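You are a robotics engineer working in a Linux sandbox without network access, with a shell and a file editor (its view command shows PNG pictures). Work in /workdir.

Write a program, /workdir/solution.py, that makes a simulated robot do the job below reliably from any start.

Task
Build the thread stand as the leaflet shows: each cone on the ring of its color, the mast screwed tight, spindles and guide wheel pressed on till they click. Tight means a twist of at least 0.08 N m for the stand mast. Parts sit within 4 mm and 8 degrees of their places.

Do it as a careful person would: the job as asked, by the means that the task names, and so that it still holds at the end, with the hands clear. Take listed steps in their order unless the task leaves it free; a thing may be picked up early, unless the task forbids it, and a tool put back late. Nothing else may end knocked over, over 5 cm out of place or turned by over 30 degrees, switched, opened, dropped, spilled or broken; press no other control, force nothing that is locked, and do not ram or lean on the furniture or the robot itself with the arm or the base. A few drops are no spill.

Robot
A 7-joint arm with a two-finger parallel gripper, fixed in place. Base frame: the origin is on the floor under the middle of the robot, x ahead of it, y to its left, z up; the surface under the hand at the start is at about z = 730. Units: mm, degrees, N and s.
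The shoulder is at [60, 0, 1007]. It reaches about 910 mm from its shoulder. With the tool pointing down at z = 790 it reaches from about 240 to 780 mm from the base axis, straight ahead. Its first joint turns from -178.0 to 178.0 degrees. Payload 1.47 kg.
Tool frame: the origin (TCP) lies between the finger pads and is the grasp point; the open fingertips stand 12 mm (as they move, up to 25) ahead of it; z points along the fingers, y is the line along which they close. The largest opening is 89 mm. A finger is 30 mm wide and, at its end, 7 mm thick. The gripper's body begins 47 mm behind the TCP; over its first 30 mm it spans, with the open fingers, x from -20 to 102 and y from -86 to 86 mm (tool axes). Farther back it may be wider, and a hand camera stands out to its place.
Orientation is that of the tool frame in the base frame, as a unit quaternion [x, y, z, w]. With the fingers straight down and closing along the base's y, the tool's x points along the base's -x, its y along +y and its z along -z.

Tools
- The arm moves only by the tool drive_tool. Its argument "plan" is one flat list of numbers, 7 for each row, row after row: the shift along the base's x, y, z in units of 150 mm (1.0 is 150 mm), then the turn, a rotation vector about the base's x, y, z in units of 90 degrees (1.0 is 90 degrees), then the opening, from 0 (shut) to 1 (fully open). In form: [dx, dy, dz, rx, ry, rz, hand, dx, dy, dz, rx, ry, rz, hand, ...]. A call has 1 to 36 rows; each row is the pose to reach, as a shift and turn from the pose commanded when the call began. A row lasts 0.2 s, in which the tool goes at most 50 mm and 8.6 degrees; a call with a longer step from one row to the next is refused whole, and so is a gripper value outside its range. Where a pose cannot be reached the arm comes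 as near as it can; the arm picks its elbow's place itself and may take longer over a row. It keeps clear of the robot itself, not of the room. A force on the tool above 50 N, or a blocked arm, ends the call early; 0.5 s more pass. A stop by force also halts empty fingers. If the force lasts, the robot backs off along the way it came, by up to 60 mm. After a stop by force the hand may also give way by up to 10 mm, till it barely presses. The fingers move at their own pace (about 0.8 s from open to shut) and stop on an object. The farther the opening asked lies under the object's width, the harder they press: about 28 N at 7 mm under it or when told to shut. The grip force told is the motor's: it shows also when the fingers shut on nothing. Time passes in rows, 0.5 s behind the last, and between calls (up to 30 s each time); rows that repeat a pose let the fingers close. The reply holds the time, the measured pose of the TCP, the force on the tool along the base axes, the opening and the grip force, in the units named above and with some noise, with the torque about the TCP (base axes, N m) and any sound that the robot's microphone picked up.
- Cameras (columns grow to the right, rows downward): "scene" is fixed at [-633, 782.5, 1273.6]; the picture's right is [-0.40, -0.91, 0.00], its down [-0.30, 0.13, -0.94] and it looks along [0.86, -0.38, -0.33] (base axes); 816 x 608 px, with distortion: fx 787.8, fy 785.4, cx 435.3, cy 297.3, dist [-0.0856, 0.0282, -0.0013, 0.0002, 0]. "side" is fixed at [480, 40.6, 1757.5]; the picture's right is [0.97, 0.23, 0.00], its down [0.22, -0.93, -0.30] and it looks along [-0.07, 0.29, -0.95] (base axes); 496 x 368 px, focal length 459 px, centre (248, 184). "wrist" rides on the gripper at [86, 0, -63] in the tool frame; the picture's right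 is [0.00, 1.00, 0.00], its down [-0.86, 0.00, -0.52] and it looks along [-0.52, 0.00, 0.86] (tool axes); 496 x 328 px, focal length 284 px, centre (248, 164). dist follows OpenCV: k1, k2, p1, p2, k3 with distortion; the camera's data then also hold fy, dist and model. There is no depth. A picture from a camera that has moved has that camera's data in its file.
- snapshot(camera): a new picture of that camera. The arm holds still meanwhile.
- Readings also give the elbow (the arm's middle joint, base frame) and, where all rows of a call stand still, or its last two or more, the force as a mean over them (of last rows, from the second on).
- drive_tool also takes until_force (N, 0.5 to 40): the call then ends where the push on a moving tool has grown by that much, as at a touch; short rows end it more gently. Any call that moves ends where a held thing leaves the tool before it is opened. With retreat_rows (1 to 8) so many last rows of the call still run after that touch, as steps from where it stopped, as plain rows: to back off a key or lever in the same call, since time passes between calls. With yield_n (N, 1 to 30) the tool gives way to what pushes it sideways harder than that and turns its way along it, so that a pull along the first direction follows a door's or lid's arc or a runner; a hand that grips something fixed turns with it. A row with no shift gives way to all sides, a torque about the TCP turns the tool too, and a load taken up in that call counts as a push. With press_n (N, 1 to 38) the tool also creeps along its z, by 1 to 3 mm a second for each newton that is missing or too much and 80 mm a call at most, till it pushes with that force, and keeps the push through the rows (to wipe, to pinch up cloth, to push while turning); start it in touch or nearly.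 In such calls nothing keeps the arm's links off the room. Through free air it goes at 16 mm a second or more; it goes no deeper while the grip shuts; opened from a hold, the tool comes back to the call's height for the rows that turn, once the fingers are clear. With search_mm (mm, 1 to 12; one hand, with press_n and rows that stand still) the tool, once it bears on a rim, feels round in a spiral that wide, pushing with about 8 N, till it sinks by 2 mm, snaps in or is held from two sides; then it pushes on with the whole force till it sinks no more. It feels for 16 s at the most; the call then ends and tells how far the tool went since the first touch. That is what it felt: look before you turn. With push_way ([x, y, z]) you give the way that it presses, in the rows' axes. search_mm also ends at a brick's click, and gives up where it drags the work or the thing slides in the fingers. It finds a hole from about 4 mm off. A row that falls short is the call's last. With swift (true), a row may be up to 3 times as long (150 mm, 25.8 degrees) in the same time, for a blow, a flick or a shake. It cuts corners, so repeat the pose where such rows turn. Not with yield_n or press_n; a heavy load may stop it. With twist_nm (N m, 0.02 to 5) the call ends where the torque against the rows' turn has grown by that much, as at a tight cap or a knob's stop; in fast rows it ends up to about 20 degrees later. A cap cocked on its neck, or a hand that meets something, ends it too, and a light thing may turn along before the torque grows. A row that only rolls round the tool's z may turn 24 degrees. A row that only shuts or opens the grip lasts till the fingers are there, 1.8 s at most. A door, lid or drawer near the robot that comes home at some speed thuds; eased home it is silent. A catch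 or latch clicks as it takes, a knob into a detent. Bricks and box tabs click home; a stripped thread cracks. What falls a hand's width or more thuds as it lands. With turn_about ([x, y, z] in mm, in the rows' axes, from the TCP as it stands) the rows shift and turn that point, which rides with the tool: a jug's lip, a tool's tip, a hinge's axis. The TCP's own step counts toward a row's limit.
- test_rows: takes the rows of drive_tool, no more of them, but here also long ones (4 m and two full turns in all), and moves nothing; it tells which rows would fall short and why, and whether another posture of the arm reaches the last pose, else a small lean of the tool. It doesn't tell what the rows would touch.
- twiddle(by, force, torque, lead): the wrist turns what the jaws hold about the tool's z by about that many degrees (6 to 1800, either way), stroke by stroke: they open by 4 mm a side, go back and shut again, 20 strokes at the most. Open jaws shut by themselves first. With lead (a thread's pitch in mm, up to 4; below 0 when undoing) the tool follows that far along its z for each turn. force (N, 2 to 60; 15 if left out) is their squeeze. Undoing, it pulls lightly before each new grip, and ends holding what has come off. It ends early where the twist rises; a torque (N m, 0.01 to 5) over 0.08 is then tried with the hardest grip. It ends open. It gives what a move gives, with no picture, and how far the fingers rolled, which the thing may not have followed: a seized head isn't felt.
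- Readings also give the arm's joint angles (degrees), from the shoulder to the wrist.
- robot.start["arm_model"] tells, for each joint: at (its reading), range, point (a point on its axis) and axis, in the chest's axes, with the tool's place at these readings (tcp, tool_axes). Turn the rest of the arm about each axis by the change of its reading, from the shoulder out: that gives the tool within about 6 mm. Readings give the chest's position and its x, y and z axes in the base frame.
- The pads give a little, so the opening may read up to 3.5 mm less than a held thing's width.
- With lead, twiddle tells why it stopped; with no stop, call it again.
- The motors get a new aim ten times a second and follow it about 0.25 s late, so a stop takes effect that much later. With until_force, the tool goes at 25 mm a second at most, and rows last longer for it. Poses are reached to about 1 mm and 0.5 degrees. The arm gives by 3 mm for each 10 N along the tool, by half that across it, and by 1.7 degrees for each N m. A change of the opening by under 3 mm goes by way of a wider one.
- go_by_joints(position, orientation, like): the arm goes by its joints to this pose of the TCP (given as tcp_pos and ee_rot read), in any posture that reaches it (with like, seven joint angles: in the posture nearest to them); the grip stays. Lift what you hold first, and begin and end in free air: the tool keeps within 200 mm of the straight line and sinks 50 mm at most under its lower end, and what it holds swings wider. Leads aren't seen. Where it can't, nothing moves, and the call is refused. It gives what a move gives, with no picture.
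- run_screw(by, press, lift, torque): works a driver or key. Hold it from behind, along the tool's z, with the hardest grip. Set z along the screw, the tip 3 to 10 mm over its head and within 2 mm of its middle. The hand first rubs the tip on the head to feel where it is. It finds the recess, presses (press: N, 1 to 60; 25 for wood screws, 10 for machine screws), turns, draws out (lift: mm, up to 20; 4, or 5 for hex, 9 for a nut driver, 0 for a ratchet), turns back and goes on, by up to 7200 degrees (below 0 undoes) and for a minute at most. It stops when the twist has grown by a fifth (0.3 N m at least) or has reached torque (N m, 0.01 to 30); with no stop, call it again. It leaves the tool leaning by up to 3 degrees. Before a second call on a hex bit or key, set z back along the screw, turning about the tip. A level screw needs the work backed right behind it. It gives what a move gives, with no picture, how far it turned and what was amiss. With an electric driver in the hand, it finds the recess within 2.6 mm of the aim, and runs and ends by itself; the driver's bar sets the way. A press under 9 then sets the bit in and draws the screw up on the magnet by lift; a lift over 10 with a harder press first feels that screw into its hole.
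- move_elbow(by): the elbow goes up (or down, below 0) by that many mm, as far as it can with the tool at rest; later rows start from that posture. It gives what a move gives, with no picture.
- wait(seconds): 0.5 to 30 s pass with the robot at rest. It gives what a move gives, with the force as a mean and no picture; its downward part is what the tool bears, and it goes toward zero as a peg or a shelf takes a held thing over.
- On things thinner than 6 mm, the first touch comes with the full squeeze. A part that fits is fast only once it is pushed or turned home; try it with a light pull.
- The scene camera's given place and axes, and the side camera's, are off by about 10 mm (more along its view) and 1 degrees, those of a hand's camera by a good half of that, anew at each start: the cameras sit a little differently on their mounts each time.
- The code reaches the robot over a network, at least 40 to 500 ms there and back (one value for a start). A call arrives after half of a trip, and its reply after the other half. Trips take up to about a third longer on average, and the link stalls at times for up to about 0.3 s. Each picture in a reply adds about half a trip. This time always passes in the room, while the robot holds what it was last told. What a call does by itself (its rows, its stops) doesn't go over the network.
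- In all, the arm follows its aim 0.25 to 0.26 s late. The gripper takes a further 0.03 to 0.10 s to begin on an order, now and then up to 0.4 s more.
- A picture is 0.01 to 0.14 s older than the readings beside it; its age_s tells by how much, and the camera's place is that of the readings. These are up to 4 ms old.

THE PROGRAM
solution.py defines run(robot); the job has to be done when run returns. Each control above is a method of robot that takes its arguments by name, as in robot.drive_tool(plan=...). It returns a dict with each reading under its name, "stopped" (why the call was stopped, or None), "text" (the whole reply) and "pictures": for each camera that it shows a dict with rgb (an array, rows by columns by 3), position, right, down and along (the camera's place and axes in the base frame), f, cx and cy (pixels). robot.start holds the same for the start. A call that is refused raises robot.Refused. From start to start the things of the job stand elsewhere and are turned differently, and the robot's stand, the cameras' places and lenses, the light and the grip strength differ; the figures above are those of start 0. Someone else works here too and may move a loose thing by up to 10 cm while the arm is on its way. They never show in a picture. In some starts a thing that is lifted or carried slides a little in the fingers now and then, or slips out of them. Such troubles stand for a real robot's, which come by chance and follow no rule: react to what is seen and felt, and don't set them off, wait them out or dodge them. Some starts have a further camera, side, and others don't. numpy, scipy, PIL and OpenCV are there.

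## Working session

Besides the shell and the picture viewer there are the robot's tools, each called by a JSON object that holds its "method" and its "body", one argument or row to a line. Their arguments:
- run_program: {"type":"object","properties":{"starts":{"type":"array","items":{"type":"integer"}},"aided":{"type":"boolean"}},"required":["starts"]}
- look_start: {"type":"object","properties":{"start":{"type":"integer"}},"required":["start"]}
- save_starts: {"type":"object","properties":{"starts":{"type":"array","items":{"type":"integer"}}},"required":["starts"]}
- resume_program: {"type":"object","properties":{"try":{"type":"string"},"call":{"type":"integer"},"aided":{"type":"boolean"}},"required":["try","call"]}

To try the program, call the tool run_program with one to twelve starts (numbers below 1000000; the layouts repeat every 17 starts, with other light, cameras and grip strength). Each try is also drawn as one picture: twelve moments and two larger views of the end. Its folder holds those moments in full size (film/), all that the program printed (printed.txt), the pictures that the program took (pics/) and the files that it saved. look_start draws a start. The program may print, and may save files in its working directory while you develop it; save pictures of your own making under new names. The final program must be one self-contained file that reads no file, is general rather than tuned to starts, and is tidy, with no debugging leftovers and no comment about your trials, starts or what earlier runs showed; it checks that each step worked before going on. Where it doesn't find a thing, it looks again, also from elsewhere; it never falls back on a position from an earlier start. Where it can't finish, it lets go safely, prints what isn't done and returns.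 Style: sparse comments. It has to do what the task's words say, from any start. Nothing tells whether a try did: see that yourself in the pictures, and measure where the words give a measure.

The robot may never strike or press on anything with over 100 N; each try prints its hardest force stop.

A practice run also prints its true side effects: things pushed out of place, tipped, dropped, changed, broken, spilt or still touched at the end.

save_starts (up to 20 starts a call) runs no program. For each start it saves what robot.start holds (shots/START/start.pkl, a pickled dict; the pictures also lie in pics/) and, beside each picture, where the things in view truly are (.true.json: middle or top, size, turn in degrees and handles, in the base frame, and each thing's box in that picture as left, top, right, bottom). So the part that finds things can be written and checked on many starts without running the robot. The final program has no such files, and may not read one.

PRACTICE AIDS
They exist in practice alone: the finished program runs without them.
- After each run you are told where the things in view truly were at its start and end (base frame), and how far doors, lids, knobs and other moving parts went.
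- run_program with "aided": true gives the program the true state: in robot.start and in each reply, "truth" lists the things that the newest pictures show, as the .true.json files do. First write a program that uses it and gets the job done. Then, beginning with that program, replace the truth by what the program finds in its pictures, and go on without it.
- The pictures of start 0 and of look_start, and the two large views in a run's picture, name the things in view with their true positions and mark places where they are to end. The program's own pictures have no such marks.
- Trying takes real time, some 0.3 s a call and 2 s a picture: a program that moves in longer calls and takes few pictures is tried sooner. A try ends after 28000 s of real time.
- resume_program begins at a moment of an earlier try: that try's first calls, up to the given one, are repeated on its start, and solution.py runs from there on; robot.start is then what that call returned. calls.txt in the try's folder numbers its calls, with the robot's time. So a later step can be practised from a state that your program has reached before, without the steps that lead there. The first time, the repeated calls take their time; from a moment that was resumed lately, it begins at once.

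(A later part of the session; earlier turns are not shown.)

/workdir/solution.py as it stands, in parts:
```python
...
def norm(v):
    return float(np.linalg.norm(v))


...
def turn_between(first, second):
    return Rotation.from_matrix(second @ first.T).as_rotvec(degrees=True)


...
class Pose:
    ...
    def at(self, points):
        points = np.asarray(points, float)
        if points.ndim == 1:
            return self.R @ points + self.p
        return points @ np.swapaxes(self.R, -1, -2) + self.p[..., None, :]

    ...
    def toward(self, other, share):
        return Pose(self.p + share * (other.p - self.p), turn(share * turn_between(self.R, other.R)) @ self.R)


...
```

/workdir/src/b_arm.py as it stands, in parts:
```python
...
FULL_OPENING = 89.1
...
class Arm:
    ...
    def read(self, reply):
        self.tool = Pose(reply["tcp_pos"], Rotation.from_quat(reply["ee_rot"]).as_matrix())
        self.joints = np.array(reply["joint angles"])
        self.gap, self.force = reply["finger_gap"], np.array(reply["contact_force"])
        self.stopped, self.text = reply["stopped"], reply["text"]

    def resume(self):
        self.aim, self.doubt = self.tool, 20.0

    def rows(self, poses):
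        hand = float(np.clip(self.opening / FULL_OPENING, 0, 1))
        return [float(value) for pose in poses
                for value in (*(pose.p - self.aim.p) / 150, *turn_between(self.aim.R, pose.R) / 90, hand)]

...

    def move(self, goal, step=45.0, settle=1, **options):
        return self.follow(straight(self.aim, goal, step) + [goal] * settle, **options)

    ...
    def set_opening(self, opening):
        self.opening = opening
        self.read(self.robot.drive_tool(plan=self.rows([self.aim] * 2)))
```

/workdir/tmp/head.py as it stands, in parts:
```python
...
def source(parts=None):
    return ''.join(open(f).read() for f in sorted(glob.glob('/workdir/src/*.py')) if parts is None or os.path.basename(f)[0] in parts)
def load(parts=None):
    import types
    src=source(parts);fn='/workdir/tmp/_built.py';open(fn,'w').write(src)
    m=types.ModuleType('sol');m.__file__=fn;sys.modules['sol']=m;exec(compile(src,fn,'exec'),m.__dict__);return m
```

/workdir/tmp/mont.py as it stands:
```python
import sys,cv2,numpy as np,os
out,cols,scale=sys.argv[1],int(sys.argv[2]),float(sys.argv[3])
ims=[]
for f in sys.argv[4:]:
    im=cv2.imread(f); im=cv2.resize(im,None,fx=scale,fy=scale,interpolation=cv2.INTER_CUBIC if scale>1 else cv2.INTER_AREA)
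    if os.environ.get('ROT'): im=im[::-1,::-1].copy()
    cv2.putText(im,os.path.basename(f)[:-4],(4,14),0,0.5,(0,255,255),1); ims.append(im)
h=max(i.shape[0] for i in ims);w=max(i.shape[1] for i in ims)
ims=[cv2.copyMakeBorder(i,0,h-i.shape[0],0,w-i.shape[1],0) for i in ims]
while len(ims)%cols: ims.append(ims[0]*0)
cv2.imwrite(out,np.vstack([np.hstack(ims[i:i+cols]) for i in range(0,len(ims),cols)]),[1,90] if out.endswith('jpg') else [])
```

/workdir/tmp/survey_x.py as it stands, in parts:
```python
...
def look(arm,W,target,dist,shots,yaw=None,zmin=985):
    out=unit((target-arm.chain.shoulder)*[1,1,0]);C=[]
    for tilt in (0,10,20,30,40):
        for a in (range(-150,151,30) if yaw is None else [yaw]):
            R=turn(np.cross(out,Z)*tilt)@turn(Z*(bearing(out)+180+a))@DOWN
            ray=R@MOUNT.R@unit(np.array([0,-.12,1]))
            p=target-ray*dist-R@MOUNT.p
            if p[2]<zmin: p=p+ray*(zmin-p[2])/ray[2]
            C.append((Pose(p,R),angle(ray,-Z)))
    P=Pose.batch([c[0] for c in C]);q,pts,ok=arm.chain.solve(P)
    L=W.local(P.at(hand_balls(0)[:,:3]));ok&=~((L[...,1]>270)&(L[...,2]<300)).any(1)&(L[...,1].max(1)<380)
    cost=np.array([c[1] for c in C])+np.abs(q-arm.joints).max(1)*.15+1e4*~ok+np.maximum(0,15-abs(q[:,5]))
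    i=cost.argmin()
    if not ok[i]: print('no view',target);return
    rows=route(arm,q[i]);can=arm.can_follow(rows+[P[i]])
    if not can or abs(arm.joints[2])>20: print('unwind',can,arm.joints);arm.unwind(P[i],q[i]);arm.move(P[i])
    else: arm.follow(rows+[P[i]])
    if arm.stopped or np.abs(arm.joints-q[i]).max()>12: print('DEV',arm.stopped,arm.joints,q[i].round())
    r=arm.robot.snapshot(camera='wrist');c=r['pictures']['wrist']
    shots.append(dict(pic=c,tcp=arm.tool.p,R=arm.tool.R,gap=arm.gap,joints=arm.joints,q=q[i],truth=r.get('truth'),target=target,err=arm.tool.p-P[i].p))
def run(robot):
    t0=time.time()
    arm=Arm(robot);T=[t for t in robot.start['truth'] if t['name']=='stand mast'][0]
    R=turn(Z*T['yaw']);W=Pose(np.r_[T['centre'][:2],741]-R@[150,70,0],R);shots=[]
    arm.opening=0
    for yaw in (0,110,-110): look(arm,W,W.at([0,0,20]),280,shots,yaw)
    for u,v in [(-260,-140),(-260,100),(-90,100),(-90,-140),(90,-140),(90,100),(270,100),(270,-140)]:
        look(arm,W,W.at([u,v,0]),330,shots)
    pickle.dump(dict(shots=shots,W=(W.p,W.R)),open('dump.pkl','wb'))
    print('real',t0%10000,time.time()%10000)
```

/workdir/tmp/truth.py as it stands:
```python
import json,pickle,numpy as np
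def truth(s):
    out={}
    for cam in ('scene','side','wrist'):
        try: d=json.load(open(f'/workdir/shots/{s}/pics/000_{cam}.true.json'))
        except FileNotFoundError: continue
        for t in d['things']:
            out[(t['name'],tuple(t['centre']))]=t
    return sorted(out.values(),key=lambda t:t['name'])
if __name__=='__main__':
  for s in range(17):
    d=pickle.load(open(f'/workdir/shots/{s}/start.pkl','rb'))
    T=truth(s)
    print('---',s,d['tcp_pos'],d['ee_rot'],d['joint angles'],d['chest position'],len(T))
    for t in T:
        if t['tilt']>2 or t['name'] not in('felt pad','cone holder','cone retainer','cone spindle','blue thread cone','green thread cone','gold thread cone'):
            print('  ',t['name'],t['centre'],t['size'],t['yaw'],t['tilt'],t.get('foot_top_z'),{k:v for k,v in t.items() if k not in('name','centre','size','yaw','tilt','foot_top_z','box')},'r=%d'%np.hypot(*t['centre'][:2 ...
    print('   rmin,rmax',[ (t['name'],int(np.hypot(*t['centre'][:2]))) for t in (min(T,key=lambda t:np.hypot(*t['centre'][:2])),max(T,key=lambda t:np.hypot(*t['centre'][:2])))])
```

View /workdir/tmp/m.jpg

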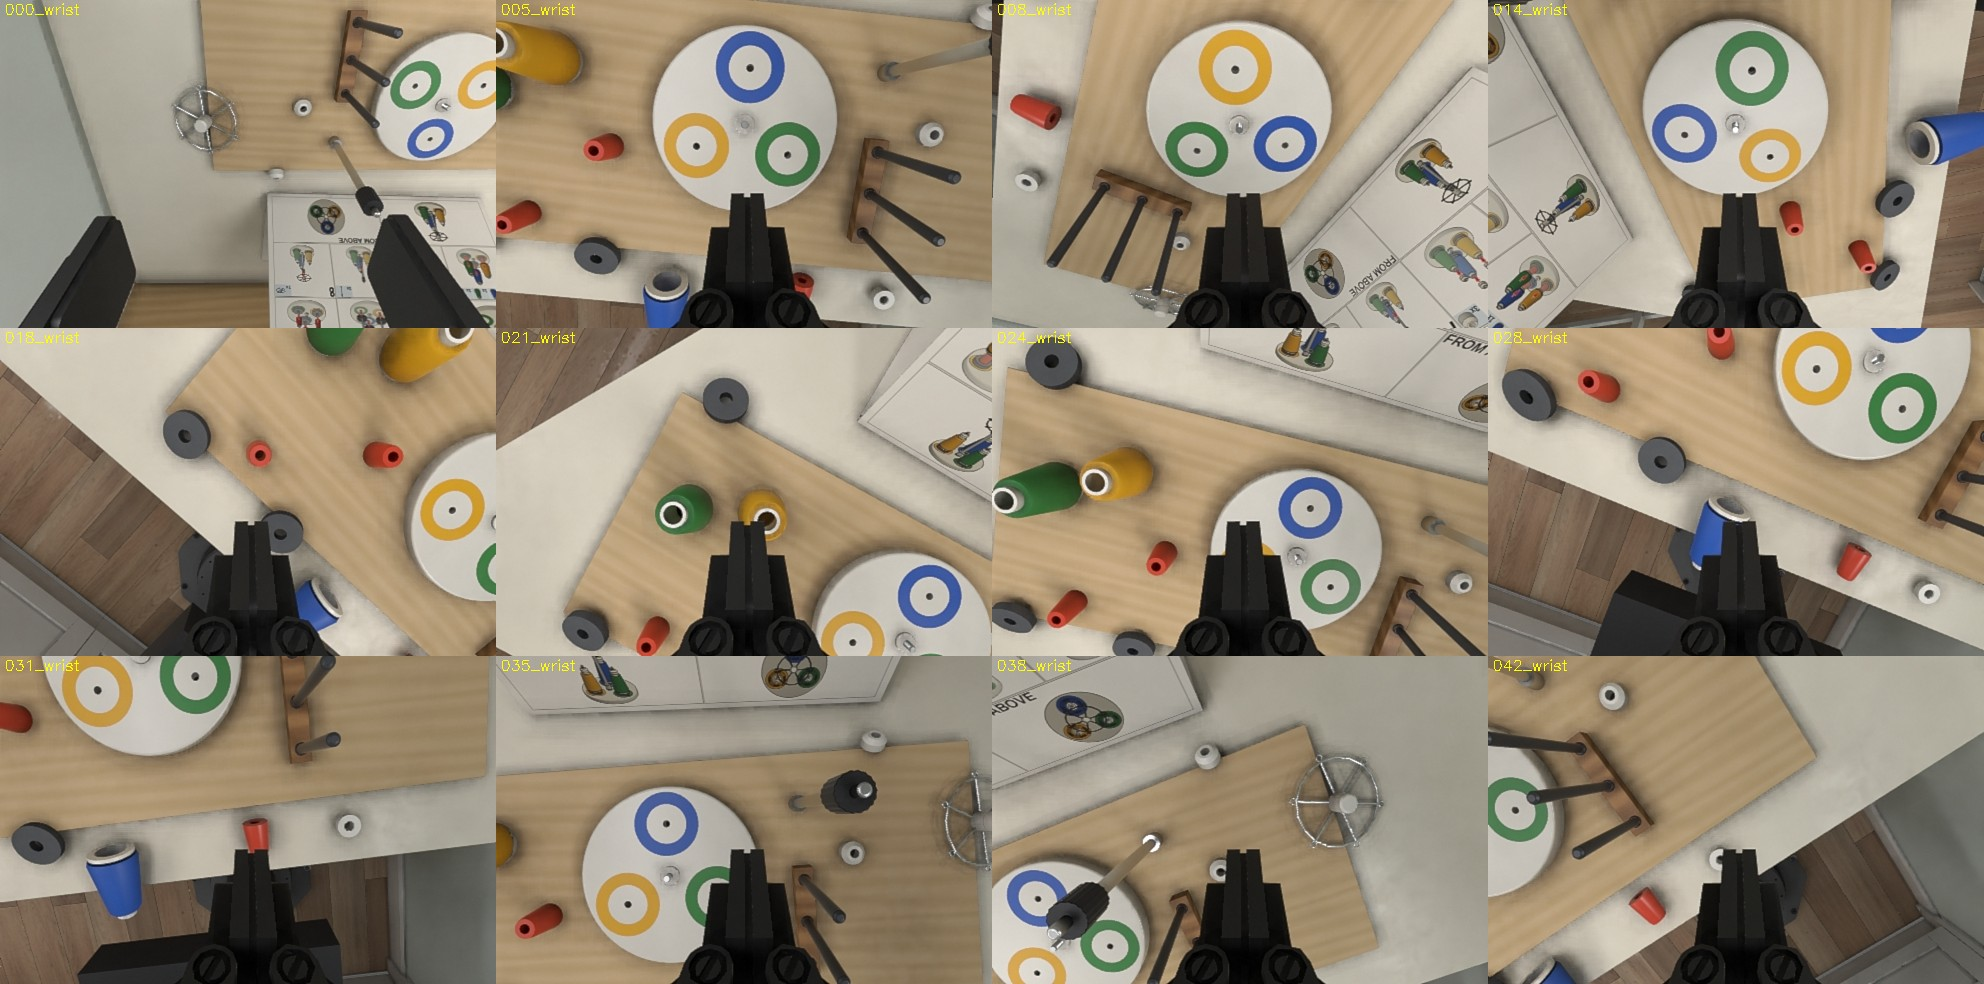

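```bash
cd /workdir && python3 - <<'E'
s=open('src/b_arm.py').read()
a=s.index('    def rows(self, poses):');b=s.index('    def move(self, goal')
s=s[:a]+'''    def plan(self, poses):
        """Rows for as many of the poses as fit in one call, and how many those are."""
        rows, last, count = [], np.zeros(6), 0
        for pose in poses:
            row = np.r_[(pose.p - self.aim.p) / 150, turn_between(self.aim.R, pose.R) / 90]
            pieces = int(max(norm((row - last)[:3]) * 150 / 49, norm((row - last)[3:]) * 90 / 8.4)) + 1
            if len(rows) + pieces > 36:
                break
            rows += list(np.linspace(last, row, pieces + 1)[1:])
            last, count = row, count + 1
        hand = np.clip(self.opening / FULL_OPENING, 0, 1)
        return np.c_[rows, np.full(len(rows), hand)].ravel().tolist(), count

    def can_follow(self, poses):
        return "would fall short" not in self.robot.test_rows(plan=self.plan(poses)[0])

    def follow(self, poses, **options):
        """Goes through the poses; False if something ended that early."""
        while poses:
            plan, count = self.plan(poses)
            self.read(self.robot.drive_tool(plan=plan, **options))
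            if self.stopped or "out of reach" in self.text:
                self.resume()
                return False
            self.doubt += 0.02 + norm(poses[count - 1].p - self.aim.p) / 400
            self.aim, poses = poses[count - 1], poses[count:]
        self.aim = self.aim.toward(self.tool, self.doubt / (self.doubt + 1))
        self.doubt /= self.doubt + 1
        return True

'''+s[b:]
s=s.replace("plan=self.rows([self.aim] * 2)","plan=self.plan([self.aim] * 2)[0]")
open('src/b_arm.py','w').write(s)
s=open('tmp/survey_x.py').read()
s=s.replace("[0,-.12,1]","[0,-.2,1]").replace("W.at([u,v,0]),330","W.at([u,v,0]),360").replace("W.at([0,0,20]),280","W.at([0,0,20]),310").replace("np.abs(arm.joints-q[i]).max()>12","np.abs(arm.joints-q[i]).max()>28")
s=s.replace("[(-260,-140),(-260,100),(-90,100),(-90,-140),(90,-140),(90,100),(270,100),(270,-140)]","[(-270,-150),(-270,130),(-90,130),(-90,-150),(100,-150),(100,130),(290,110),(290,-150)]")
open('tmp/survey_x.py','w').write(s)
import sys;sys.path.insert(0,'tmp');import head
open('solution.py','w').write(head.source('ab')+open('tmp/survey_x.py').read())
E
(sleep 35; free -m; ps aux --sort=-rss | head -5) > tmp/load.txt 2>&1 &
```

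```text
(no output)
```

{"method": "run_program", "body": {
  "starts": [0,1,2,4,6,7,9,10,11,12,13,14],
  "aided": true
}}

```text
start 0: the program ran to its end; ended at 36 s after 34 calls; force stops 0; side effects: none; picture: runs/010_start0/film.png
truly, at the start (base frame, mm): felt pad middle [314.0, 284.0, 735.0], turned 116.0 degrees; cone holder middle [279.0, 369.0, 761.0], turned -6.0 degrees; gold thread cone middle [166.0, 427.0, 772.0], turned -89.0 degrees; cone retainer middle [426.0, 179.0, 737.0], turned -23.0 degrees; felt pad middle [332.0, 517.0, 746.0], turned -45.0 degrees; cone holder middle [209.0, 528.0, 761.0], turned 125.0 degrees; green thread cone middle [369.0, 638.0, 783.0], turned -98.0 degrees; cone retainer middle [809.0, 239.0, 748.0], turned -158.0 degrees; felt pad middle [391.0, 457.0, 746.0], turned -45.0 degrees; cone holder middle [342.0, 384.0, 761.0], turned 52.0 degrees; blue thread cone middle [465.0, 559.0, 783.0], turned 155.0 degrees; cone retainer middle [578.0, 155.0, 748.0], turned -43.0 degrees; cone spindle middle [607.0, 253.0, 810.0], turned -45.0 degrees; cone spindle middle [573.0, 219.0, 810.0], turned -45.0 degrees; cone spindle middle [539.0, 185.0, 810.0], turned -45.0 degrees; stand mast middle [668.0, 315.0, 836.0], turned -45.0 degrees
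truly, at the end (base frame, mm): felt pad middle [314.0, 284.0, 735.0], turned 116.0 degrees; cone holder middle [279.0, 369.0, 761.0], turned -6.0 degrees; gold thread cone middle [166.0, 427.0, 772.0], turned -89.0 degrees; cone retainer middle [426.0, 179.0, 737.0], turned -23.0 degrees; felt pad middle [332.0, 517.0, 746.0], turned -45.0 degrees; cone holder middle [209.0, 528.0, 761.0], turned 125.0 degrees; green thread cone middle [369.0, 638.0, 783.0], turned -98.0 degrees; cone retainer middle [809.0, 239.0, 748.0], turned -158.0 degrees; felt pad middle [391.0, 457.0, 746.0], turned -45.0 degrees; cone holder middle [342.0, 384.0, 761.0], turned 52.0 degrees; blue thread cone middle [465.0, 559.0, 783.0], turned 155.0 degrees; cone retainer middle [578.0, 155.0, 748.0], turned -43.0 degrees; cone spindle middle [607.0, 253.0, 810.0], turned -45.0 degrees; cone spindle middle [573.0, 219.0, 810.0], turned -45.0 degrees; cone spindle middle [539.0, 185.0, 810.0], turned -45.0 degrees; stand mast middle [668.0, 315.0, 836.0], turned -45.0 degrees
real 4534.709764719009 4582.185563802719

start 1: the program ran to its end; ended at 39 s after 36 calls; force stops 0; side effects: none; picture: runs/010_start1/film.png
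truly, at the start (base frame, mm): felt pad middle [434.0, 266.0, 746.0], turned -3.0 degrees; cone holder middle [318.0, -11.0, 750.0], turned -85.0 degrees; gold thread cone middle [584.0, 172.0, 783.0], turned -52.0 degrees; cone retainer middle [463.0, -299.0, 748.0], turned -155.0 degrees; felt pad middle [338.0, 207.0, 742.0], turned -69.0 degrees; cone holder middle [470.0, 192.0, 761.0], turned 135.0 degrees; green thread cone middle [642.0, 270.0, 783.0], turned 146.0 degrees; cone retainer middle [318.0, -71.0, 737.0], turned 180.0 degrees; felt pad middle [500.0, 97.0, 746.0], turned -90.0 degrees; cone holder middle [389.0, -9.0, 761.0], turned -155.0 degrees; blue thread cone middle [384.0, 114.0, 783.0], turned 57.0 degrees; cone retainer middle [547.0, -197.0, 748.0], turned -180.0 degrees; cone spindle middle [508.0, -200.0, 810.0], turned -90.0 degrees; cone spindle middle [460.0, -200.0, 810.0], turned -90.0 degrees; cone spindle middle [412.0, -200.0, 810.0], turned -90.0 degrees; stand mast middle [595.0, -200.0, 836.0], turned -90.0 degrees
truly, at the end (base frame, mm): felt pad middle [434.0, 266.0, 746.0], turned -3.0 degrees; cone holder middle [318.0, -11.0, 750.0], turned -85.0 degrees; gold thread cone middle [584.0, 172.0, 783.0], turned -52.0 degrees; cone retainer middle [463.0, -299.0, 748.0], turned -155.0 degrees; felt pad middle [338.0, 207.0, 742.0], turned -69.0 degrees; cone holder middle [470.0, 192.0, 761.0], turned 135.0 degrees; green thread cone middle [642.0, 270.0, 783.0], turned 146.0 degrees; cone retainer middle [318.0, -71.0, 737.0], turned 180.0 degrees; felt pad middle [500.0, 97.0, 746.0], turned -90.0 degrees; cone holder middle [389.0, -9.0, 761.0], turned -155.0 degrees; blue thread cone middle [384.0, 114.0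, 783.0], turned 57.0 degrees; cone retainer middle [547.0, -197.0, 748.0], turned -180.0 degrees; cone spindle middle [508.0, -200.0, 810.0], turned -90.0 degrees; cone spindle middle [460.0, -200.0, 810.0], turned -90.0 degrees; cone spindle middle [412.0, -200.0, 810.0], turned -90.0 degrees; stand mast middle [595.0, -200.0, 836.0], turned -90.0 degrees
unwind True [  76.9  -46.1  -49.1  117.1  -33.2   96.  -145.7]
unwind True [ 1.190e+01  1.100e+00 -2.610e+01  1.148e+02  6.000e-01  4.410e+01
 -1.000e-01]
real 4567.449727058411 4616.06901884079

start 2: the program ran to its end; ended at 38 s after 36 calls; force stops 0; side effects: none; picture: runs/010_start2/film.png
truly, at the start (base frame, mm): felt pad middle [386.0, 771.0, 742.0], turned 110.0 degrees; cone holder middle [390.0, 548.0, 761.0], turned -154.0 degrees; gold thread cone middle [458.0, 589.0, 783.0], turned -45.0 degrees; cone retainer middle [544.0, 175.0, 748.0], turned -87.0 degrees; felt pad middle [212.0, 577.0, 746.0], turned -76.0 degrees; cone holder middle [357.0, 387.0, 761.0], turned -103.0 degrees; green thread cone middle [306.0, 541.0, 783.0], turned 128.0 degrees; cone retainer middle [494.0, 209.0, 744.0], turned 27.0 degrees; felt pad middle [248.0, 443.0, 742.0], turned 158.0 degrees; cone holder middle [440.0, 237.0, 750.0], turned 95.0 degrees; blue thread cone middle [397.0, 650.0, 783.0], turned -45.0 degrees; cone retainer middle [619.0, 195.0, 748.0], turned 90.0 degrees; cone spindle middle [607.0, 324.0, 810.0], turned -45.0 degrees; cone spindle middle [573.0, 290.0, 810.0], turned -45.0 degrees; cone spindle middle [539.0, 256.0, 810.0], turned -45.0 degrees; stand mast middle [668.0, 385.0, 836.0], turned -45.0 degrees
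truly, at the end (base frame, mm): felt pad middle [386.0, 771.0, 742.0], turned 110.0 degrees; cone holder middle [390.0, 548.0, 761.0], turned -154.0 degrees; gold thread cone middle [458.0, 589.0, 783.0], turned -45.0 degrees; cone retainer middle [544.0, 175.0, 748.0], turned -87.0 degrees; felt pad middle [212.0, 577.0, 746.0], turned -76.0 degrees; cone holder middle [357.0, 387.0, 761.0], turned -103.0 degrees; green thread cone middle [306.0, 541.0, 783.0], turned 128.0 degrees; cone retainer middle [494.0, 209.0, 744.0], turned 27.0 degrees; felt pad middle [248.0, 443.0, 742.0], turned 158.0 degrees; cone holder middle [440.0, 237.0, 750.0], turned 95.0 degrees; blue thread cone middle [397.0, 650.0, 783.0], turned -45.0 degrees; cone retainer middle [619.0, 195.0, 748.0], turned 90.0 degrees; cone spindle middle [607.0, 324.0, 810.0], turned -45.0 degrees; cone spindle middle [573.0, 290.0, 810.0], turned -45.0 degrees; cone spindle middle [539.0, 256.0, 810.0], turned -45.0 degrees; stand mast middle [668.0, 385.0, 836.0], turned -45.0 degrees
unwind True [  68.   -38.1  -36.6  124.8  -21.6   87.6 -141.3]
DEV None [ 61.   34.3 -28.1  69.5  15.7  79.9 100.1] [ 43.  32.   0.  70.  -0.  79. 108.]
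unwind True [ 61.   34.3 -28.1  69.5  15.7  79.9 100.1]
real 4534.762207984924 4579.957699537277

start 4: the program ran to its end; ended at 43 s after 36 calls; force stops 0; side effects: none; picture: runs/010_start4/film.png
truly, at the start (base frame, mm): felt pad middle [488.0, 228.0, 746.0], turned 171.0 degrees; cone holder middle [697.0, 307.0, 743.0], turned -121.0 degrees; gold thread cone middle [358.0, -16.0, 783.0], turned 133.0 degrees; cone retainer middle [381.0, -259.0, 748.0], turned -161.0 degrees; felt pad middle [318.0, 216.0, 735.0], turned -92.0 degrees; cone holder middle [406.0, 322.0, 761.0], turned 150.0 degrees; green thread cone middle [523.0, 384.0, 783.0], turned -89.0 degrees; cone retainer middle [363.0, -214.0, 748.0], turned -91.0 degrees; felt pad middle [327.0, 352.0, 735.0], turned 70.0 degrees; cone holder middle [479.0, 303.0, 761.0], turned -68.0 degrees; blue thread cone middle [638.0, 374.0, 783.0], turned -138.0 degrees; cone retainer middle [535.0, -331.0, 737.0], turned -74.0 degrees; cone spindle middle [508.0, -100.0, 810.0], turned -90.0 degrees; cone spindle middle [460.0, -100.0, 810.0], turned -90.0 degrees; cone spindle middle [412.0, -100.0, 810.0], turned -90.0 degrees; stand mast middle [595.0, -100.0, 836.0], turned -90.0 degrees
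truly, at the end (base frame, mm): felt pad middle [488.0, 228.0, 746.0], turned 171.0 degrees; cone holder middle [697.0, 307.0, 743.0], turned -121.0 degrees; gold thread cone middle [358.0, -16.0, 783.0], turned 133.0 degrees; cone retainer middle [381.0, -259.0, 748.0], turned -161.0 degrees; felt pad middle [318.0, 216.0, 735.0], turned -92.0 degrees; cone holder middle [406.0, 322.0, 761.0], turned 150.0 degrees; green thread cone middle [523.0, 384.0, 783.0], turned -89.0 degrees; cone retainer middle [363.0, -214.0, 748.0], turned -91.0 degrees; felt pad middle [327.0, 352.0, 735.0], turned 70.0 degrees; cone holder middle [479.0, 303.0, 761.0], turned -68.0 degrees; blue thread cone middle [638.0, 374.0, 783.0], turned -138.0 degrees; cone retainer middle [535.0, -331.0, 737.0], turned -74.0 degrees; cone spindle middle [508.0, -100.0, 810.0], turned -90.0 degrees; cone spindle middle [460.0, -100.0, 810.0], turned -90.0 degrees; cone spindle middle [412.0, -100.0, 810.0], turned -90.0 degrees; stand mast middle [595.0, -100.0, 836.0], turned -90.0 degrees
unwind True [  68.6  -47.8  -43.4  115.9  -31.2  101.1 -150.4]
unwind True [ 18.1  -2.5 -22.6 118.8  -1.7  43.5   1.1]
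real 4596.497746706009 4651.2203941345215

start 6: the program ran to its end; ended at 39 s after 35 calls; force stops 0; side effects: none; picture: runs/010_start6/film.png
truly, at the start (base frame, mm): felt pad middle [281.0, 640.0, 746.0], turned -154.0 degrees; cone holder middle [224.0, 806.0, 750.0], turned -38.0 degrees; gold thread cone middle [186.0, 344.0, 777.0], turned -142.0 degrees; cone retainer middle [378.0, 233.0, 748.0], turned -125.0 degrees; felt pad middle [118.0, 619.0, 746.0], turned -35.0 degrees; cone holder middle [217.0, 586.0, 761.0], turned -111.0 degrees; green thread cone middle [209.0, 728.0, 783.0], turned 115.0 degrees; cone retainer middle [412.0, 171.0, 748.0], turned 133.0 degrees; felt pad middle [120.0, 465.0, 746.0], turned -45.0 degrees; cone holder middle [132.0, 753.0, 761.0], turned 103.0 degrees; blue thread cone middle [-25.0, 488.0, 753.0], turned -45.0 degrees; cone retainer middle [333.0, 190.0, 737.0], turned 161.0 degrees; cone spindle middle [430.0, 359.0, 810.0], turned -45.0 degrees; cone spindle middle [396.0, 325.0, 810.0], turned -45.0 degrees; cone spindle middle [362.0, 291.0, 810.0], turned -45.0 degrees; stand mast middle [492.0, 421.0, 836.0], turned -45.0 degrees
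truly, at the end (base frame, mm): felt pad middle [281.0, 640.0, 746.0], turned -154.0 degrees; cone holder middle [224.0, 806.0, 750.0], turned -38.0 degrees; gold thread cone middle [186.0, 344.0, 777.0], turned -142.0 degrees; cone retainer middle [378.0, 233.0, 748.0], turned -125.0 degrees; felt pad middle [118.0, 619.0, 746.0], turned -35.0 degrees; cone holder middle [217.0, 586.0, 761.0], turned -111.0 degrees; green thread cone middle [209.0, 728.0, 783.0], turned 115.0 degrees; cone retainer middle [412.0, 171.0, 748.0], turned 133.0 degrees; felt pad middle [120.0, 465.0, 746.0], turned -45.0 degrees; cone holder middle [132.0, 753.0, 761.0], turned 103.0 degrees; blue thread cone middle [-25.0, 488.0, 753.0], turned -45.0 degrees; cone retainer middle [333.0, 190.0, 737.0], turned 161.0 degrees; cone spindle middle [430.0, 359.0, 810.0], turned -45.0 degrees; cone spindle middle [396.0, 325.0, 810.0], turned -45.0 degrees; cone spindle middle [362.0, 291.0, 810.0], turned -45.0 degrees; stand mast middle [492.0, 421.0, 836.0], turned -45.0 degrees
DEV None [ 92.5  17.5 -40.2  95.5  12.2  71.2 100. ] [ 58.  14.   0.  96.   0.  70. 108.]
unwind True [ 92.5  17.5 -40.2  95.5  12.2  71.2 100. ]
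real 4566.300041913986 4615.464267730713

start 7: the program ran to its end; ended at 36 s after 36 calls; force stops 0; side effects: none; picture: runs/010_start7/film.png
truly, at the start (base frame, mm): felt pad middle [179.0, 636.0, 746.0], turned 143.0 degrees; cone holder middle [264.0, 517.0, 761.0], turned 137.0 degrees; gold thread cone middle [140.0, 385.0, 772.0], turned -95.0 degrees; cone retainer middle [542.0, 118.0, 748.0], turned -7.0 degrees; felt pad middle [62.0, 482.0, 741.0], turned 76.0 degrees; cone holder middle [217.0, 412.0, 761.0], turned -50.0 degrees; green thread cone middle [190.0, 283.0, 753.0], turned -38.0 degrees; cone retainer middle [459.0, 70.0, 737.0], turned -133.0 degrees; felt pad middle [301.0, 621.0, 746.0], turned 114.0 degrees; cone holder middle [295.0, 218.0, 750.0], turned -25.0 degrees; blue thread cone middle [229.0, 704.0, 783.0], turned 34.0 degrees; cone retainer middle [673.0, 171.0, 748.0], turned -58.0 degrees; cone spindle middle [501.0, 288.0, 810.0], turned -45.0 degrees; cone spindle middle [467.0, 254.0, 810.0], turned -45.0 degrees; cone spindle middle [433.0, 221.0, 810.0], turned -45.0 degrees; stand mast middle [562.0, 350.0, 836.0], turned -45.0 degrees
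truly, at the end (base frame, mm): felt pad middle [179.0, 636.0, 746.0], turned 143.0 degrees; cone holder middle [264.0, 517.0, 761.0], turned 137.0 degrees; gold thread cone middle [140.0, 385.0, 772.0], turned -95.0 degrees; cone retainer middle [542.0, 118.0, 748.0], turned -7.0 degrees; felt pad middle [62.0, 482.0, 741.0], turned 76.0 degrees; cone holder middle [217.0, 412.0, 761.0], turned -50.0 degrees; green thread cone middle [190.0, 283.0, 753.0], turned -38.0 degrees; cone retainer middle [459.0, 70.0, 737.0], turned -133.0 degrees; felt pad middle [301.0, 621.0, 746.0], turned 114.0 degrees; cone holder middle [295.0, 218.0, 750.0], turned -25.0 degrees; blue thread cone middle [229.0, 704.0, 783.0], turned 34.0 degrees; cone retainer middle [673.0, 171.0, 748.0], turned -58.0 degrees; cone spindle middle [501.0, 288.0, 810.0], turned -45.0 degrees; cone spindle middle [467.0, 254.0, 810.0], turned -45.0 degrees; cone spindle middle [433.0, 221.0, 810.0], turned -45.0 degrees; stand mast middle [562.0, 350.0, 836.0], turned -45.0 degrees
unwind True [-86.5 -56.6  46.6 116.3  39.  105.7 136. ]
unwind True [ 46.2  16.2 -25.4  97.4  10.   48.2  -6.6]
real 4563.657698392868 4611.207101106644

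start 9: the program ran to its end; ended at 42 s after 35 calls; force stops 0; side effects: none; picture: runs/010_start9/film.png
truly, at the start (base frame, mm): felt pad middle [43.0, 491.0, 735.0], turned -64.0 degrees; cone holder middle [138.0, 456.0, 761.0], turned -61.0 degrees; gold thread cone middle [222.0, 816.0, 777.0], turned -88.0 degrees; cone retainer middle [525.0, 148.0, 744.0], turned 74.0 degrees; felt pad middle [199.0, 576.0, 746.0], turned 25.0 degrees; cone holder middle [284.0, 307.0, 761.0], turned -172.0 degrees; green thread cone middle [166.0, 737.0, 783.0], turned -45.0 degrees; cone retainer middle [460.0, 134.0, 748.0], turned -136.0 degrees; felt pad middle [8.0, 569.0, 746.0], turned -130.0 degrees; cone holder middle [190.0, 327.0, 750.0], turned -164.0 degrees; blue thread cone middle [50.0, 653.0, 783.0], turned -29.0 degrees; cone retainer middle [490.0, 228.0, 748.0], turned 47.0 degrees; cone spindle middle [430.0, 359.0, 810.0], turned -45.0 degrees; cone spindle middle [396.0, 325.0, 810.0], turned -45.0 degrees; cone spindle middle [362.0, 291.0, 810.0], turned -45.0 degrees; stand mast middle [492.0, 421.0, 836.0], turned -45.0 degrees
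truly, at the end (base frame, mm): felt pad middle [43.0, 491.0, 735.0], turned -64.0 degrees; cone holder middle [138.0, 456.0, 761.0], turned -61.0 degrees; gold thread cone middle [222.0, 816.0, 777.0], turned -88.0 degrees; cone retainer middle [525.0, 148.0, 744.0], turned 74.0 degrees; felt pad middle [199.0, 576.0, 746.0], turned 25.0 degrees; cone holder middle [284.0, 307.0, 761.0], turned -172.0 degrees; green thread cone middle [166.0, 737.0, 783.0], turned -45.0 degrees; cone retainer middle [460.0, 134.0, 748.0], turned -136.0 degrees; felt pad middle [8.0, 569.0, 746.0], turned -130.0 degrees; cone holder middle [190.0, 327.0, 750.0], turned -164.0 degrees; blue thread cone middle [50.0, 653.0, 783.0], turned -29.0 degrees; cone retainer middle [490.0, 228.0, 748.0], turned 47.0 degrees; cone spindle middle [430.0, 359.0, 810.0], turned -45.0 degrees; cone spindle middle [396.0, 325.0, 810.0], turned -45.0 degrees; cone spindle middle [362.0, 291.0, 810.0], turned -45.0 degrees; stand mast middle [492.0, 421.0, 836.0], turned -45.0 degrees
DEV None [ 92.7  17.2 -40.   95.9  11.6  70.8 100.2] [ 58.  14.   0.  96.  -0.  70. 108.]
unwind True [ 92.7  17.2 -40.   95.9  11.6  70.8 100.2]
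real 4535.863188028336 4589.65576338768

start 10: the program ran to its end; ended at 40 s after 35 calls; force stops 0; side effects: none; picture: runs/010_start10/film.png
truly, at the start (base frame, mm): felt pad middle [230.0, 391.0, 742.0], turned 169.0 degrees; cone holder middle [149.0, 471.0, 750.0], turned 66.0 degrees; gold thread cone middle [408.0, 705.0, 777.0], turned 58.0 degrees; cone retainer middle [349.0, 328.0, 748.0], turned 57.0 degrees; felt pad middle [296.0, 552.0, 746.0], turned -45.0 degrees; cone holder middle [218.0, 567.0, 761.0], turned 132.0 degrees; green thread cone middle [306.0, 713.0, 783.0], turned -39.0 degrees; cone retainer middle [487.0, 118.0, 737.0], turned 62.0 degrees; felt pad middle [356.0, 493.0, 746.0], turned -45.0 degrees; cone holder middle [316.0, 286.0, 750.0], turned -1.0 degrees; blue thread cone middle [361.0, 614.0, 783.0], turned -45.0 degrees; cone retainer middle [406.0, 252.0, 748.0], turned 76.0 degrees; cone spindle middle [571.0, 288.0, 810.0], turned -45.0 degrees; cone spindle middle [537.0, 254.0, 810.0], turned -45.0 degrees; cone spindle middle [504.0, 221.0, 810.0], turned -45.0 degrees; stand mast middle [633.0, 350.0, 836.0], turned -45.0 degrees
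truly, at the end (base frame, mm): felt pad middle [230.0, 391.0, 742.0], turned 169.0 degrees; cone holder middle [149.0, 471.0, 750.0], turned 66.0 degrees; gold thread cone middle [408.0, 705.0, 777.0], turned 58.0 degrees; cone retainer middle [349.0, 328.0, 748.0], turned 57.0 degrees; felt pad middle [296.0, 552.0, 746.0], turned -45.0 degrees; cone holder middle [218.0, 567.0, 761.0], turned 132.0 degrees; green thread cone middle [306.0, 713.0, 783.0], turned -39.0 degrees; cone retainer middle [487.0, 118.0, 737.0], turned 62.0 degrees; felt pad middle [356.0, 493.0, 746.0], turned -45.0 degrees; cone holder middle [316.0, 286.0, 750.0], turned -1.0 degrees; blue thread cone middle [361.0, 614.0, 783.0], turned -45.0 degrees; cone retainer middle [406.0, 252.0, 748.0], turned 76.0 degrees; cone spindle middle [571.0, 288.0, 810.0], turned -45.0 degrees; cone spindle middle [537.0, 254.0, 810.0], turned -45.0 degrees; cone spindle middle [504.0, 221.0, 810.0], turned -45.0 degrees; stand mast middle [633.0, 350.0, 836.0], turned -45.0 degrees
DEV None [ 69.6  23.2 -33.8  86.9  13.1  73.7 100.1] [ 42.  20.   0.  87.   0.  73. 108.]
unwind True [ 69.6  23.2 -33.8  86.9  13.1  73.7 100.1]
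real 4599.5882823467255 4651.636050701141

start 11: the program ran to its end; ended at 40 s after 34 calls; force stops 0; side effects: none; picture: runs/010_start11/film.png
truly, at the start (base frame, mm): felt pad middle [182.0, 515.0, 746.0], turned -105.0 degrees; cone holder middle [363.0, 305.0, 761.0], turned 136.0 degrees; gold thread cone middle [405.0, 475.0, 783.0], turned 124.0 degrees; cone retainer middle [472.0, 160.0, 744.0], turned 121.0 degrees; felt pad middle [313.0, 416.0, 746.0], turned -41.0 degrees; cone holder middle [365.0, 235.0, 743.0], turned -11.0 degrees; green thread cone middle [388.0, 720.0, 772.0], turned 92.0 degrees; cone retainer middle [446.0, 231.0, 748.0], turned 33.0 degrees; felt pad middle [270.0, 330.0, 735.0], turned -41.0 degrees; cone holder middle [195.0, 402.0, 750.0], turned 73.0 degrees; blue thread cone middle [397.0, 579.0, 783.0], turned -45.0 degrees; cone retainer middle [546.0, 105.0, 748.0], turned -56.0 degrees; cone spindle middle [607.0, 253.0, 810.0], turned -45.0 degrees; cone spindle middle [573.0, 219.0, 810.0], turned -45.0 degrees; cone spindle middle [539.0, 185.0, 810.0], turned -45.0 degrees; stand mast middle [668.0, 315.0, 836.0], turned -45.0 degrees
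truly, at the end (base frame, mm): felt pad middle [182.0, 515.0, 746.0], turned -105.0 degrees; cone holder middle [363.0, 305.0, 761.0], turned 136.0 degrees; gold thread cone middle [405.0, 475.0, 783.0], turned 124.0 degrees; cone retainer middle [472.0, 160.0, 744.0], turned 121.0 degrees; felt pad middle [313.0, 416.0, 746.0], turned -41.0 degrees; cone holder middle [365.0, 235.0, 743.0], turned -11.0 degrees; green thread cone middle [388.0, 720.0, 772.0], turned 92.0 degrees; cone retainer middle [446.0, 231.0, 748.0], turned 33.0 degrees; felt pad middle [270.0, 330.0, 735.0], turned -41.0 degrees; cone holder middle [195.0, 402.0, 750.0], turned 73.0 degrees; blue thread cone middle [397.0, 579.0, 783.0], turned -45.0 degrees; cone retainer middle [546.0, 105.0, 748.0], turned -56.0 degrees; cone spindle middle [607.0, 253.0, 810.0], turned -45.0 degrees; cone spindle middle [573.0, 219.0, 810.0], turned -45.0 degrees; cone spindle middle [539.0, 185.0, 810.0], turned -45.0 degrees; stand mast middle [668.0, 315.0, 836.0], turned -45.0 degrees
real 4598.459109783173 4650.334688425064

start 12: the program ran to its end; ended at 47 s after 36 calls; force stops 0; side effects: none; picture: runs/010_start12/film.png
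truly, at the start (base frame, mm): felt pad middle [202.0, 576.0, 746.0], turned -45.0 degrees; cone holder middle [389.0, 534.0, 761.0], turned -133.0 degrees; gold thread cone middle [286.0, 236.0, 772.0], turned -89.0 degrees; cone retainer middle [464.0, 97.0, 744.0], turned -26.0 degrees; felt pad middle [402.0, 725.0, 735.0], turned 43.0 degrees; cone holder middle [392.0, 663.0, 743.0], turned -32.0 degrees; green thread cone middle [265.0, 640.0, 783.0], turned -45.0 degrees; cone retainer middle [417.0, 117.0, 737.0], turned 117.0 degrees; felt pad middle [358.0, 156.0, 735.0], turned 137.0 degrees; cone holder middle [263.0, 503.0, 761.0], turned -62.0 degrees; blue thread cone middle [78.0, 456.0, 772.0], turned 110.0 degrees; cone retainer middle [737.0, 257.0, 748.0], turned 13.0 degrees; cone spindle middle [536.0, 253.0, 810.0], turned -45.0 degrees; cone spindle middle [502.0, 219.0, 810.0], turned -45.0 degrees; cone spindle middle [468.0, 185.0, 810.0], turned -45.0 degrees; stand mast middle [598.0, 315.0, 836.0], turned -45.0 degrees
truly, at the end (base frame, mm): felt pad middle [202.0, 576.0, 746.0], turned -45.0 degrees; cone holder middle [389.0, 534.0, 761.0], turned -133.0 degrees; gold thread cone middle [286.0, 236.0, 772.0], turned -89.0 degrees; cone retainer middle [464.0, 97.0, 744.0], turned -26.0 degrees; felt pad middle [402.0, 725.0, 735.0], turned 43.0 degrees; cone holder middle [392.0, 663.0, 743.0], turned -32.0 degrees; green thread cone middle [265.0, 640.0, 783.0], turned -45.0 degrees; cone retainer middle [417.0, 117.0, 737.0], turned 117.0 degrees; felt pad middle [358.0, 156.0, 735.0], turned 137.0 degrees; cone holder middle [263.0, 503.0, 761.0], turned -62.0 degrees; blue thread cone middle [78.0, 456.0, 772.0], turned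 110.0 degrees; cone retainer middle [737.0, 257.0, 748.0], turned 13.0 degrees; cone spindle middle [536.0, 253.0, 810.0], turned -45.0 degrees; cone spindle middle [502.0, 219.0, 810.0], turned -45.0 degrees; cone spindle middle [468.0, 185.0, 810.0], turned -45.0 degrees; stand mast middle [598.0, 315.0, 836.0], turned -45.0 degrees
DEV None [ 67.9  11.5 -28.2 100.5   5.8  69.5 104. ] [ 42.  10.   0. 101.  -0.  69. 108.]
unwind True [ 67.9  11.5 -28.2 100.5   5.8  69.5 104. ]
unwind True [ 37.7  20.  -20.7  91.5   9.5  50.2  -5.7]
real 4566.844122409821 4623.967823266983

start 13: the program ran to its end; ended at 40 s after 35 calls; force stops 0; side effects: none; picture: runs/010_start13/film.png
truly, at the start (base frame, mm): felt pad middle [252.0, 274.0, 735.0], turned -106.0 degrees; cone holder middle [118.0, 397.0, 750.0], turned 4.0 degrees; gold thread cone middle [365.0, 557.0, 783.0], turned -119.0 degrees; cone retainer middle [296.0, 218.0, 737.0], turned -11.0 degrees; felt pad middle [195.0, 446.0, 746.0], turned 118.0 degrees; cone holder middle [353.0, 255.0, 761.0], turned -57.0 degrees; green thread cone middle [265.0, 640.0, 783.0], turned -45.0 degrees; cone retainer middle [460.0, 82.0, 737.0], turned -126.0 degrees; felt pad middle [320.0, 457.0, 746.0], turned -45.0 degrees; cone holder middle [409.0, 213.0, 761.0], turned 24.0 degrees; blue thread cone middle [29.0, 435.0, 753.0], turned -43.0 degrees; cone retainer middle [523.0, 18.0, 737.0], turned 170.0 degrees; cone spindle middle [536.0, 253.0, 810.0], turned -45.0 degrees; cone spindle middle [502.0, 219.0, 810.0], turned -45.0 degrees; cone spindle middle [468.0, 185.0, 810.0], turned -45.0 degrees; stand mast middle [598.0, 315.0, 836.0], turned -45.0 degrees
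truly, at the end (base frame, mm): felt pad middle [252.0, 274.0, 735.0], turned -106.0 degrees; cone holder middle [118.0, 397.0, 750.0], turned 4.0 degrees; gold thread cone middle [365.0, 557.0, 783.0], turned -119.0 degrees; cone retainer middle [296.0, 218.0, 737.0], turned -11.0 degrees; felt pad middle [195.0, 446.0, 746.0], turned 118.0 degrees; cone holder middle [353.0, 255.0, 761.0], turned -57.0 degrees; green thread cone middle [265.0, 640.0, 783.0], turned -45.0 degrees; cone retainer middle [460.0, 82.0, 737.0], turned -126.0 degrees; felt pad middle [320.0, 457.0, 746.0], turned -45.0 degrees; cone holder middle [409.0, 213.0, 761.0], turned 24.0 degrees; blue thread cone middle [29.0, 435.0, 753.0], turned -43.0 degrees; cone retainer middle [523.0, 18.0, 737.0], turned 170.0 degrees; cone spindle middle [536.0, 253.0, 810.0], turned -45.0 degrees; cone spindle middle [502.0, 219.0, 810.0], turned -45.0 degrees; cone spindle middle [468.0, 185.0, 810.0], turned -45.0 degrees; stand mast middle [598.0, 315.0, 836.0], turned -45.0 degrees
unwind True [ 38.1  19.4 -20.9  92.3   9.3  49.9  -5.7]
real 4597.536556959152 4649.725306034088

start 14: the program ran to its end; ended at 47 s after 34 calls; force stops 0; side effects: none; picture: runs/010_start14/film.png
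truly, at the start (base frame, mm): felt pad middle [96.0, 682.0, 746.0], turned -45.0 degrees; cone holder middle [137.0, 552.0, 761.0], turned 47.0 degrees; gold thread cone middle [229.0, 811.0, 777.0], turned 28.0 degrees; cone retainer middle [339.0, 224.0, 744.0], turned 76.0 degrees; felt pad middle [155.0, 623.0, 746.0], turned -45.0 degrees; cone holder middle [81.0, 507.0, 761.0], turned -50.0 degrees; green thread cone middle [159.0, 746.0, 783.0], turned -45.0 degrees; cone retainer middle [218.0, 331.0, 737.0], turned 99.0 degrees; felt pad middle [146.0, 410.0, 743.0], turned 124.0 degrees; cone holder middle [279.0, 254.0, 750.0], turned -176.0 degrees; blue thread cone middle [220.0, 685.0, 783.0], turned -45.0 degrees; cone retainer middle [522.0, 141.0, 743.0], turned 78.0 degrees; cone spindle middle [430.0, 359.0, 810.0], turned -45.0 degrees; cone spindle middle [396.0, 325.0, 810.0], turned -45.0 degrees; cone spindle middle [362.0, 291.0, 810.0], turned -45.0 degrees; stand mast middle [492.0, 421.0, 836.0], turned -45.0 degrees
truly, at the end (base frame, mm): felt pad middle [96.0, 682.0, 746.0], turned -45.0 degrees; cone holder middle [137.0, 552.0, 761.0], turned 47.0 degrees; gold thread cone middle [229.0, 811.0, 777.0], turned 28.0 degrees; cone retainer middle [339.0, 224.0, 744.0], turned 76.0 degrees; felt pad middle [155.0, 623.0, 746.0], turned -45.0 degrees; cone holder middle [81.0, 507.0, 761.0], turned -50.0 degrees; green thread cone middle [159.0, 746.0, 783.0], turned -45.0 degrees; cone retainer middle [218.0, 331.0, 737.0], turned 99.0 degrees; felt pad middle [146.0, 410.0, 743.0], turned 124.0 degrees; cone holder middle [279.0, 254.0, 750.0], turned -176.0 degrees; blue thread cone middle [220.0, 685.0, 783.0], turned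 -45.0 degrees; cone retainer middle [522.0, 141.0, 743.0], turned 78.0 degrees; cone spindle middle [430.0, 359.0, 810.0], turned -45.0 degrees; cone spindle middle [396.0, 325.0, 810.0], turned -45.0 degrees; cone spindle middle [362.0, 291.0, 810.0], turned -45.0 degrees; stand mast middle [492.0, 421.0, 836.0], turned -45.0 degrees
real 4535.623508214951 4592.298664093018
```

```bash
cat /workdir/tmp/load.txt
```

```text
               total        used        free      shared  buff/cache   available
Mem:            3984         494        3393          13         314        3490
Swap:              0           0           0
USER       PID %CPU %MEM    VSZ   RSS TTY      STAT START   TIME COMMAND
```

```bash
cd /workdir && cat > tmp/data.py <<'E'
import sys;sys.path.insert(0,'/workdir/tmp')
import pickle,glob,numpy as np,cv2
from truth import truth
np.set_printoptions(precision=1,suppress=True,linewidth=200)
def runs():
    out={}
    for f in sorted(glob.glob('/workdir/runs/009_*/dump.pkl')+glob.glob('/workdir/runs/010_*/dump.pkl')+glob.glob('/workdir/runs/011_*/dump.pkl')):
        out[int(f.split('start')[1].split('/')[0])]=f
    return dict(sorted(out.items()))
def start(s): return pickle.load(open(f'/workdir/shots/{s%17}/start.pkl','rb'))
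E
python3 - <<'E'
import sys;sys.path.insert(0,'/workdir/tmp')
from data import *
import collections
st=collections.defaultdict(list)
for s,f in runs().items():
    d=pickle.load(open(f,'rb'));Wp,WR=d['W'];T=truth(s)
    pts=[(t['name'],np.array(t['centre'])) for t in T if t['name'] in('cone holder',) or 'thread' in t['name']]
    pts+=[('pad',np.array(t['centre'])+[17,0,5]) for t in T if t['name']=='felt pad']+[('spindle',np.array(t['centre'])) for t in T if 'spindle' in t['name']]+[('knob',np.array(t['centre'])+[0,0,68]) for t in T if 'mast' in t['name']]
    pts+=[('ret',np.array(t['centre'])+[7,0,7]) for t in T if 'retainer' in t['name']]
    pts+=[('board',Wp+WR@[u,v,0]) for u,v in((0,110),(100,110),(100,-100),(250,90))]+[('table',Wp+WR@[u,v,-11]) for u,v in((0,165),(100,165),(250,165))]+[('base',Wp+WR@[0,-70,20]),('ringb',Wp+WR@[0,87,20]),('ringy',Wp+WR@[-75,-43,20]),('ringg',Wp+WR@[75,-43,20]),('rack',Wp+WR@[150,-41,16])]
    for sh in d['shots']:
        c=sh['pic']
        for n,p in pts:
            q=p-c['position'];z=q@c['along'];x=q@c['right']/z*c['f']+248;y=q@c['down']/z*c['f']+164
            if 5<x<490 and 5<y<322 and not(y>175 and abs(x-248)<85): st[n].append(np.median(c['rgb'][int(y)-1:int(y)+2,int(x)-1:int(x)+2].reshape(-1,3),0))
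for n,v in st.items():
    v=np.array(v,np.float32);h=cv2.cvtColor(v[None]/255,cv2.COLOR_RGB2HSV)[0];h[:,0]=(h[:,0]+40)%360-40
    print('%-18s'%n,len(v),'H',np.percentile(h[:,0],[5,20,50,80,95]),'S',np.percentile(h[:,1]*100,[5,20,50,80,95]),'V',np.percentile(h[:,2]*255,[5,20,50,80,95]))
E
python3 tmp/mont.py tmp/m.jpg 4 1 $(for s in 0 2 4 6 7 9 10 11 12 13 14 1; do ls runs/010_start$s/pics/*wrist.png | sed -n 9p; done)
```

```text
blue thread cone   39 H [142.8 219.9 221.1 222.1 227.9] S [ 3.3 37.5 64.3 68.  69.7] V [ 91.3 115.8 133.  166.  222.7]
cone holder        204 H [ 6.1  7.5  9.1 10.  10.9] S [60.6 67.8 75.  78.1 86.9] V [ 76.2 123.  155.5 186.  218.8]
gold thread cone   51 H [38.7 39.9 40.9 42.5 55.9] S [10.7 73.1 82.5 85.2 87.3] V [116.  144.  165.  190.  213.5]
pad                190 H [  9.5 139.  193.9 210.  220. ] S [ 0.9  3.1  5.8 11.2 16.1] V [ 69.4  84.   91.   98.  112.6]
spindle            191 H [30.  34.3 38.3 45.  90. ] S [ 5.2 12.1 25.6 33.3 39.6] V [ 38.5  45.   57.  133.  163.5]
ret                206 H [ 36.4  41.7  53.9  85.7 150. ] S [ 2.7  5.1  9.8 16.2 33.3] V [ 56.2  96.  149.5 190.  230.8]
board              298 H [34.3 35.8 38.5 41.5 51.4] S [16.1 29.8 33.8 36.1 41.6] V [105.7 140.  159.  177.  192. ]
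base               118 H [ 38.8  41.7  67.5  85.6 154.4] S [ 2.1  3.2  7.4  8.8 18. ] V [181.8 195.  209.  229.6 249. ]
ringb              105 H [ 84.  220.2 222.1 223.1 225.5] S [ 5.5 34.1 55.9 61.5 66.1] V [135.2 148.  160.  184.4 213.8]
ringy              116 H [36.7 39.8 41.7 43.4 60. ] S [ 7.9 40.3 67.3 74.2 78. ] V [184.  194.  210.5 228.  237.2]
ringg              124 H [ 68.2 104.2 122.8 127.7 132.8] S [ 7.9 16.9 40.5 45.5 49.6] V [102.  110.  125.5 171.6 212.1]
rack               69 H [26.8 28.4 30.  32.6 35.9] S [34.6 39.  45.3 50.  55.1] V [ 95.4 110.6 127.  138.  143.2]
table              188 H [ 38.4  41.5  55.2  63.8 138.2] S [ 6.5  8.1 11.3 14.3 22.7] V [136. 147. 165. 181. 193.]
green thread cone  33 H [ 78.8  94.1 120.  123.1 128.1] S [ 6.6 26.2 47.9 53.6 56.1] V [ 48.2  83.4 107.  133.8 185.6]
knob               22 H [  1.8  60.  180.  204.  240. ] S [ 2.3  3.1  7.4  9.8 25.9] V [29.1 34.  46.  57.8 62. ]
```

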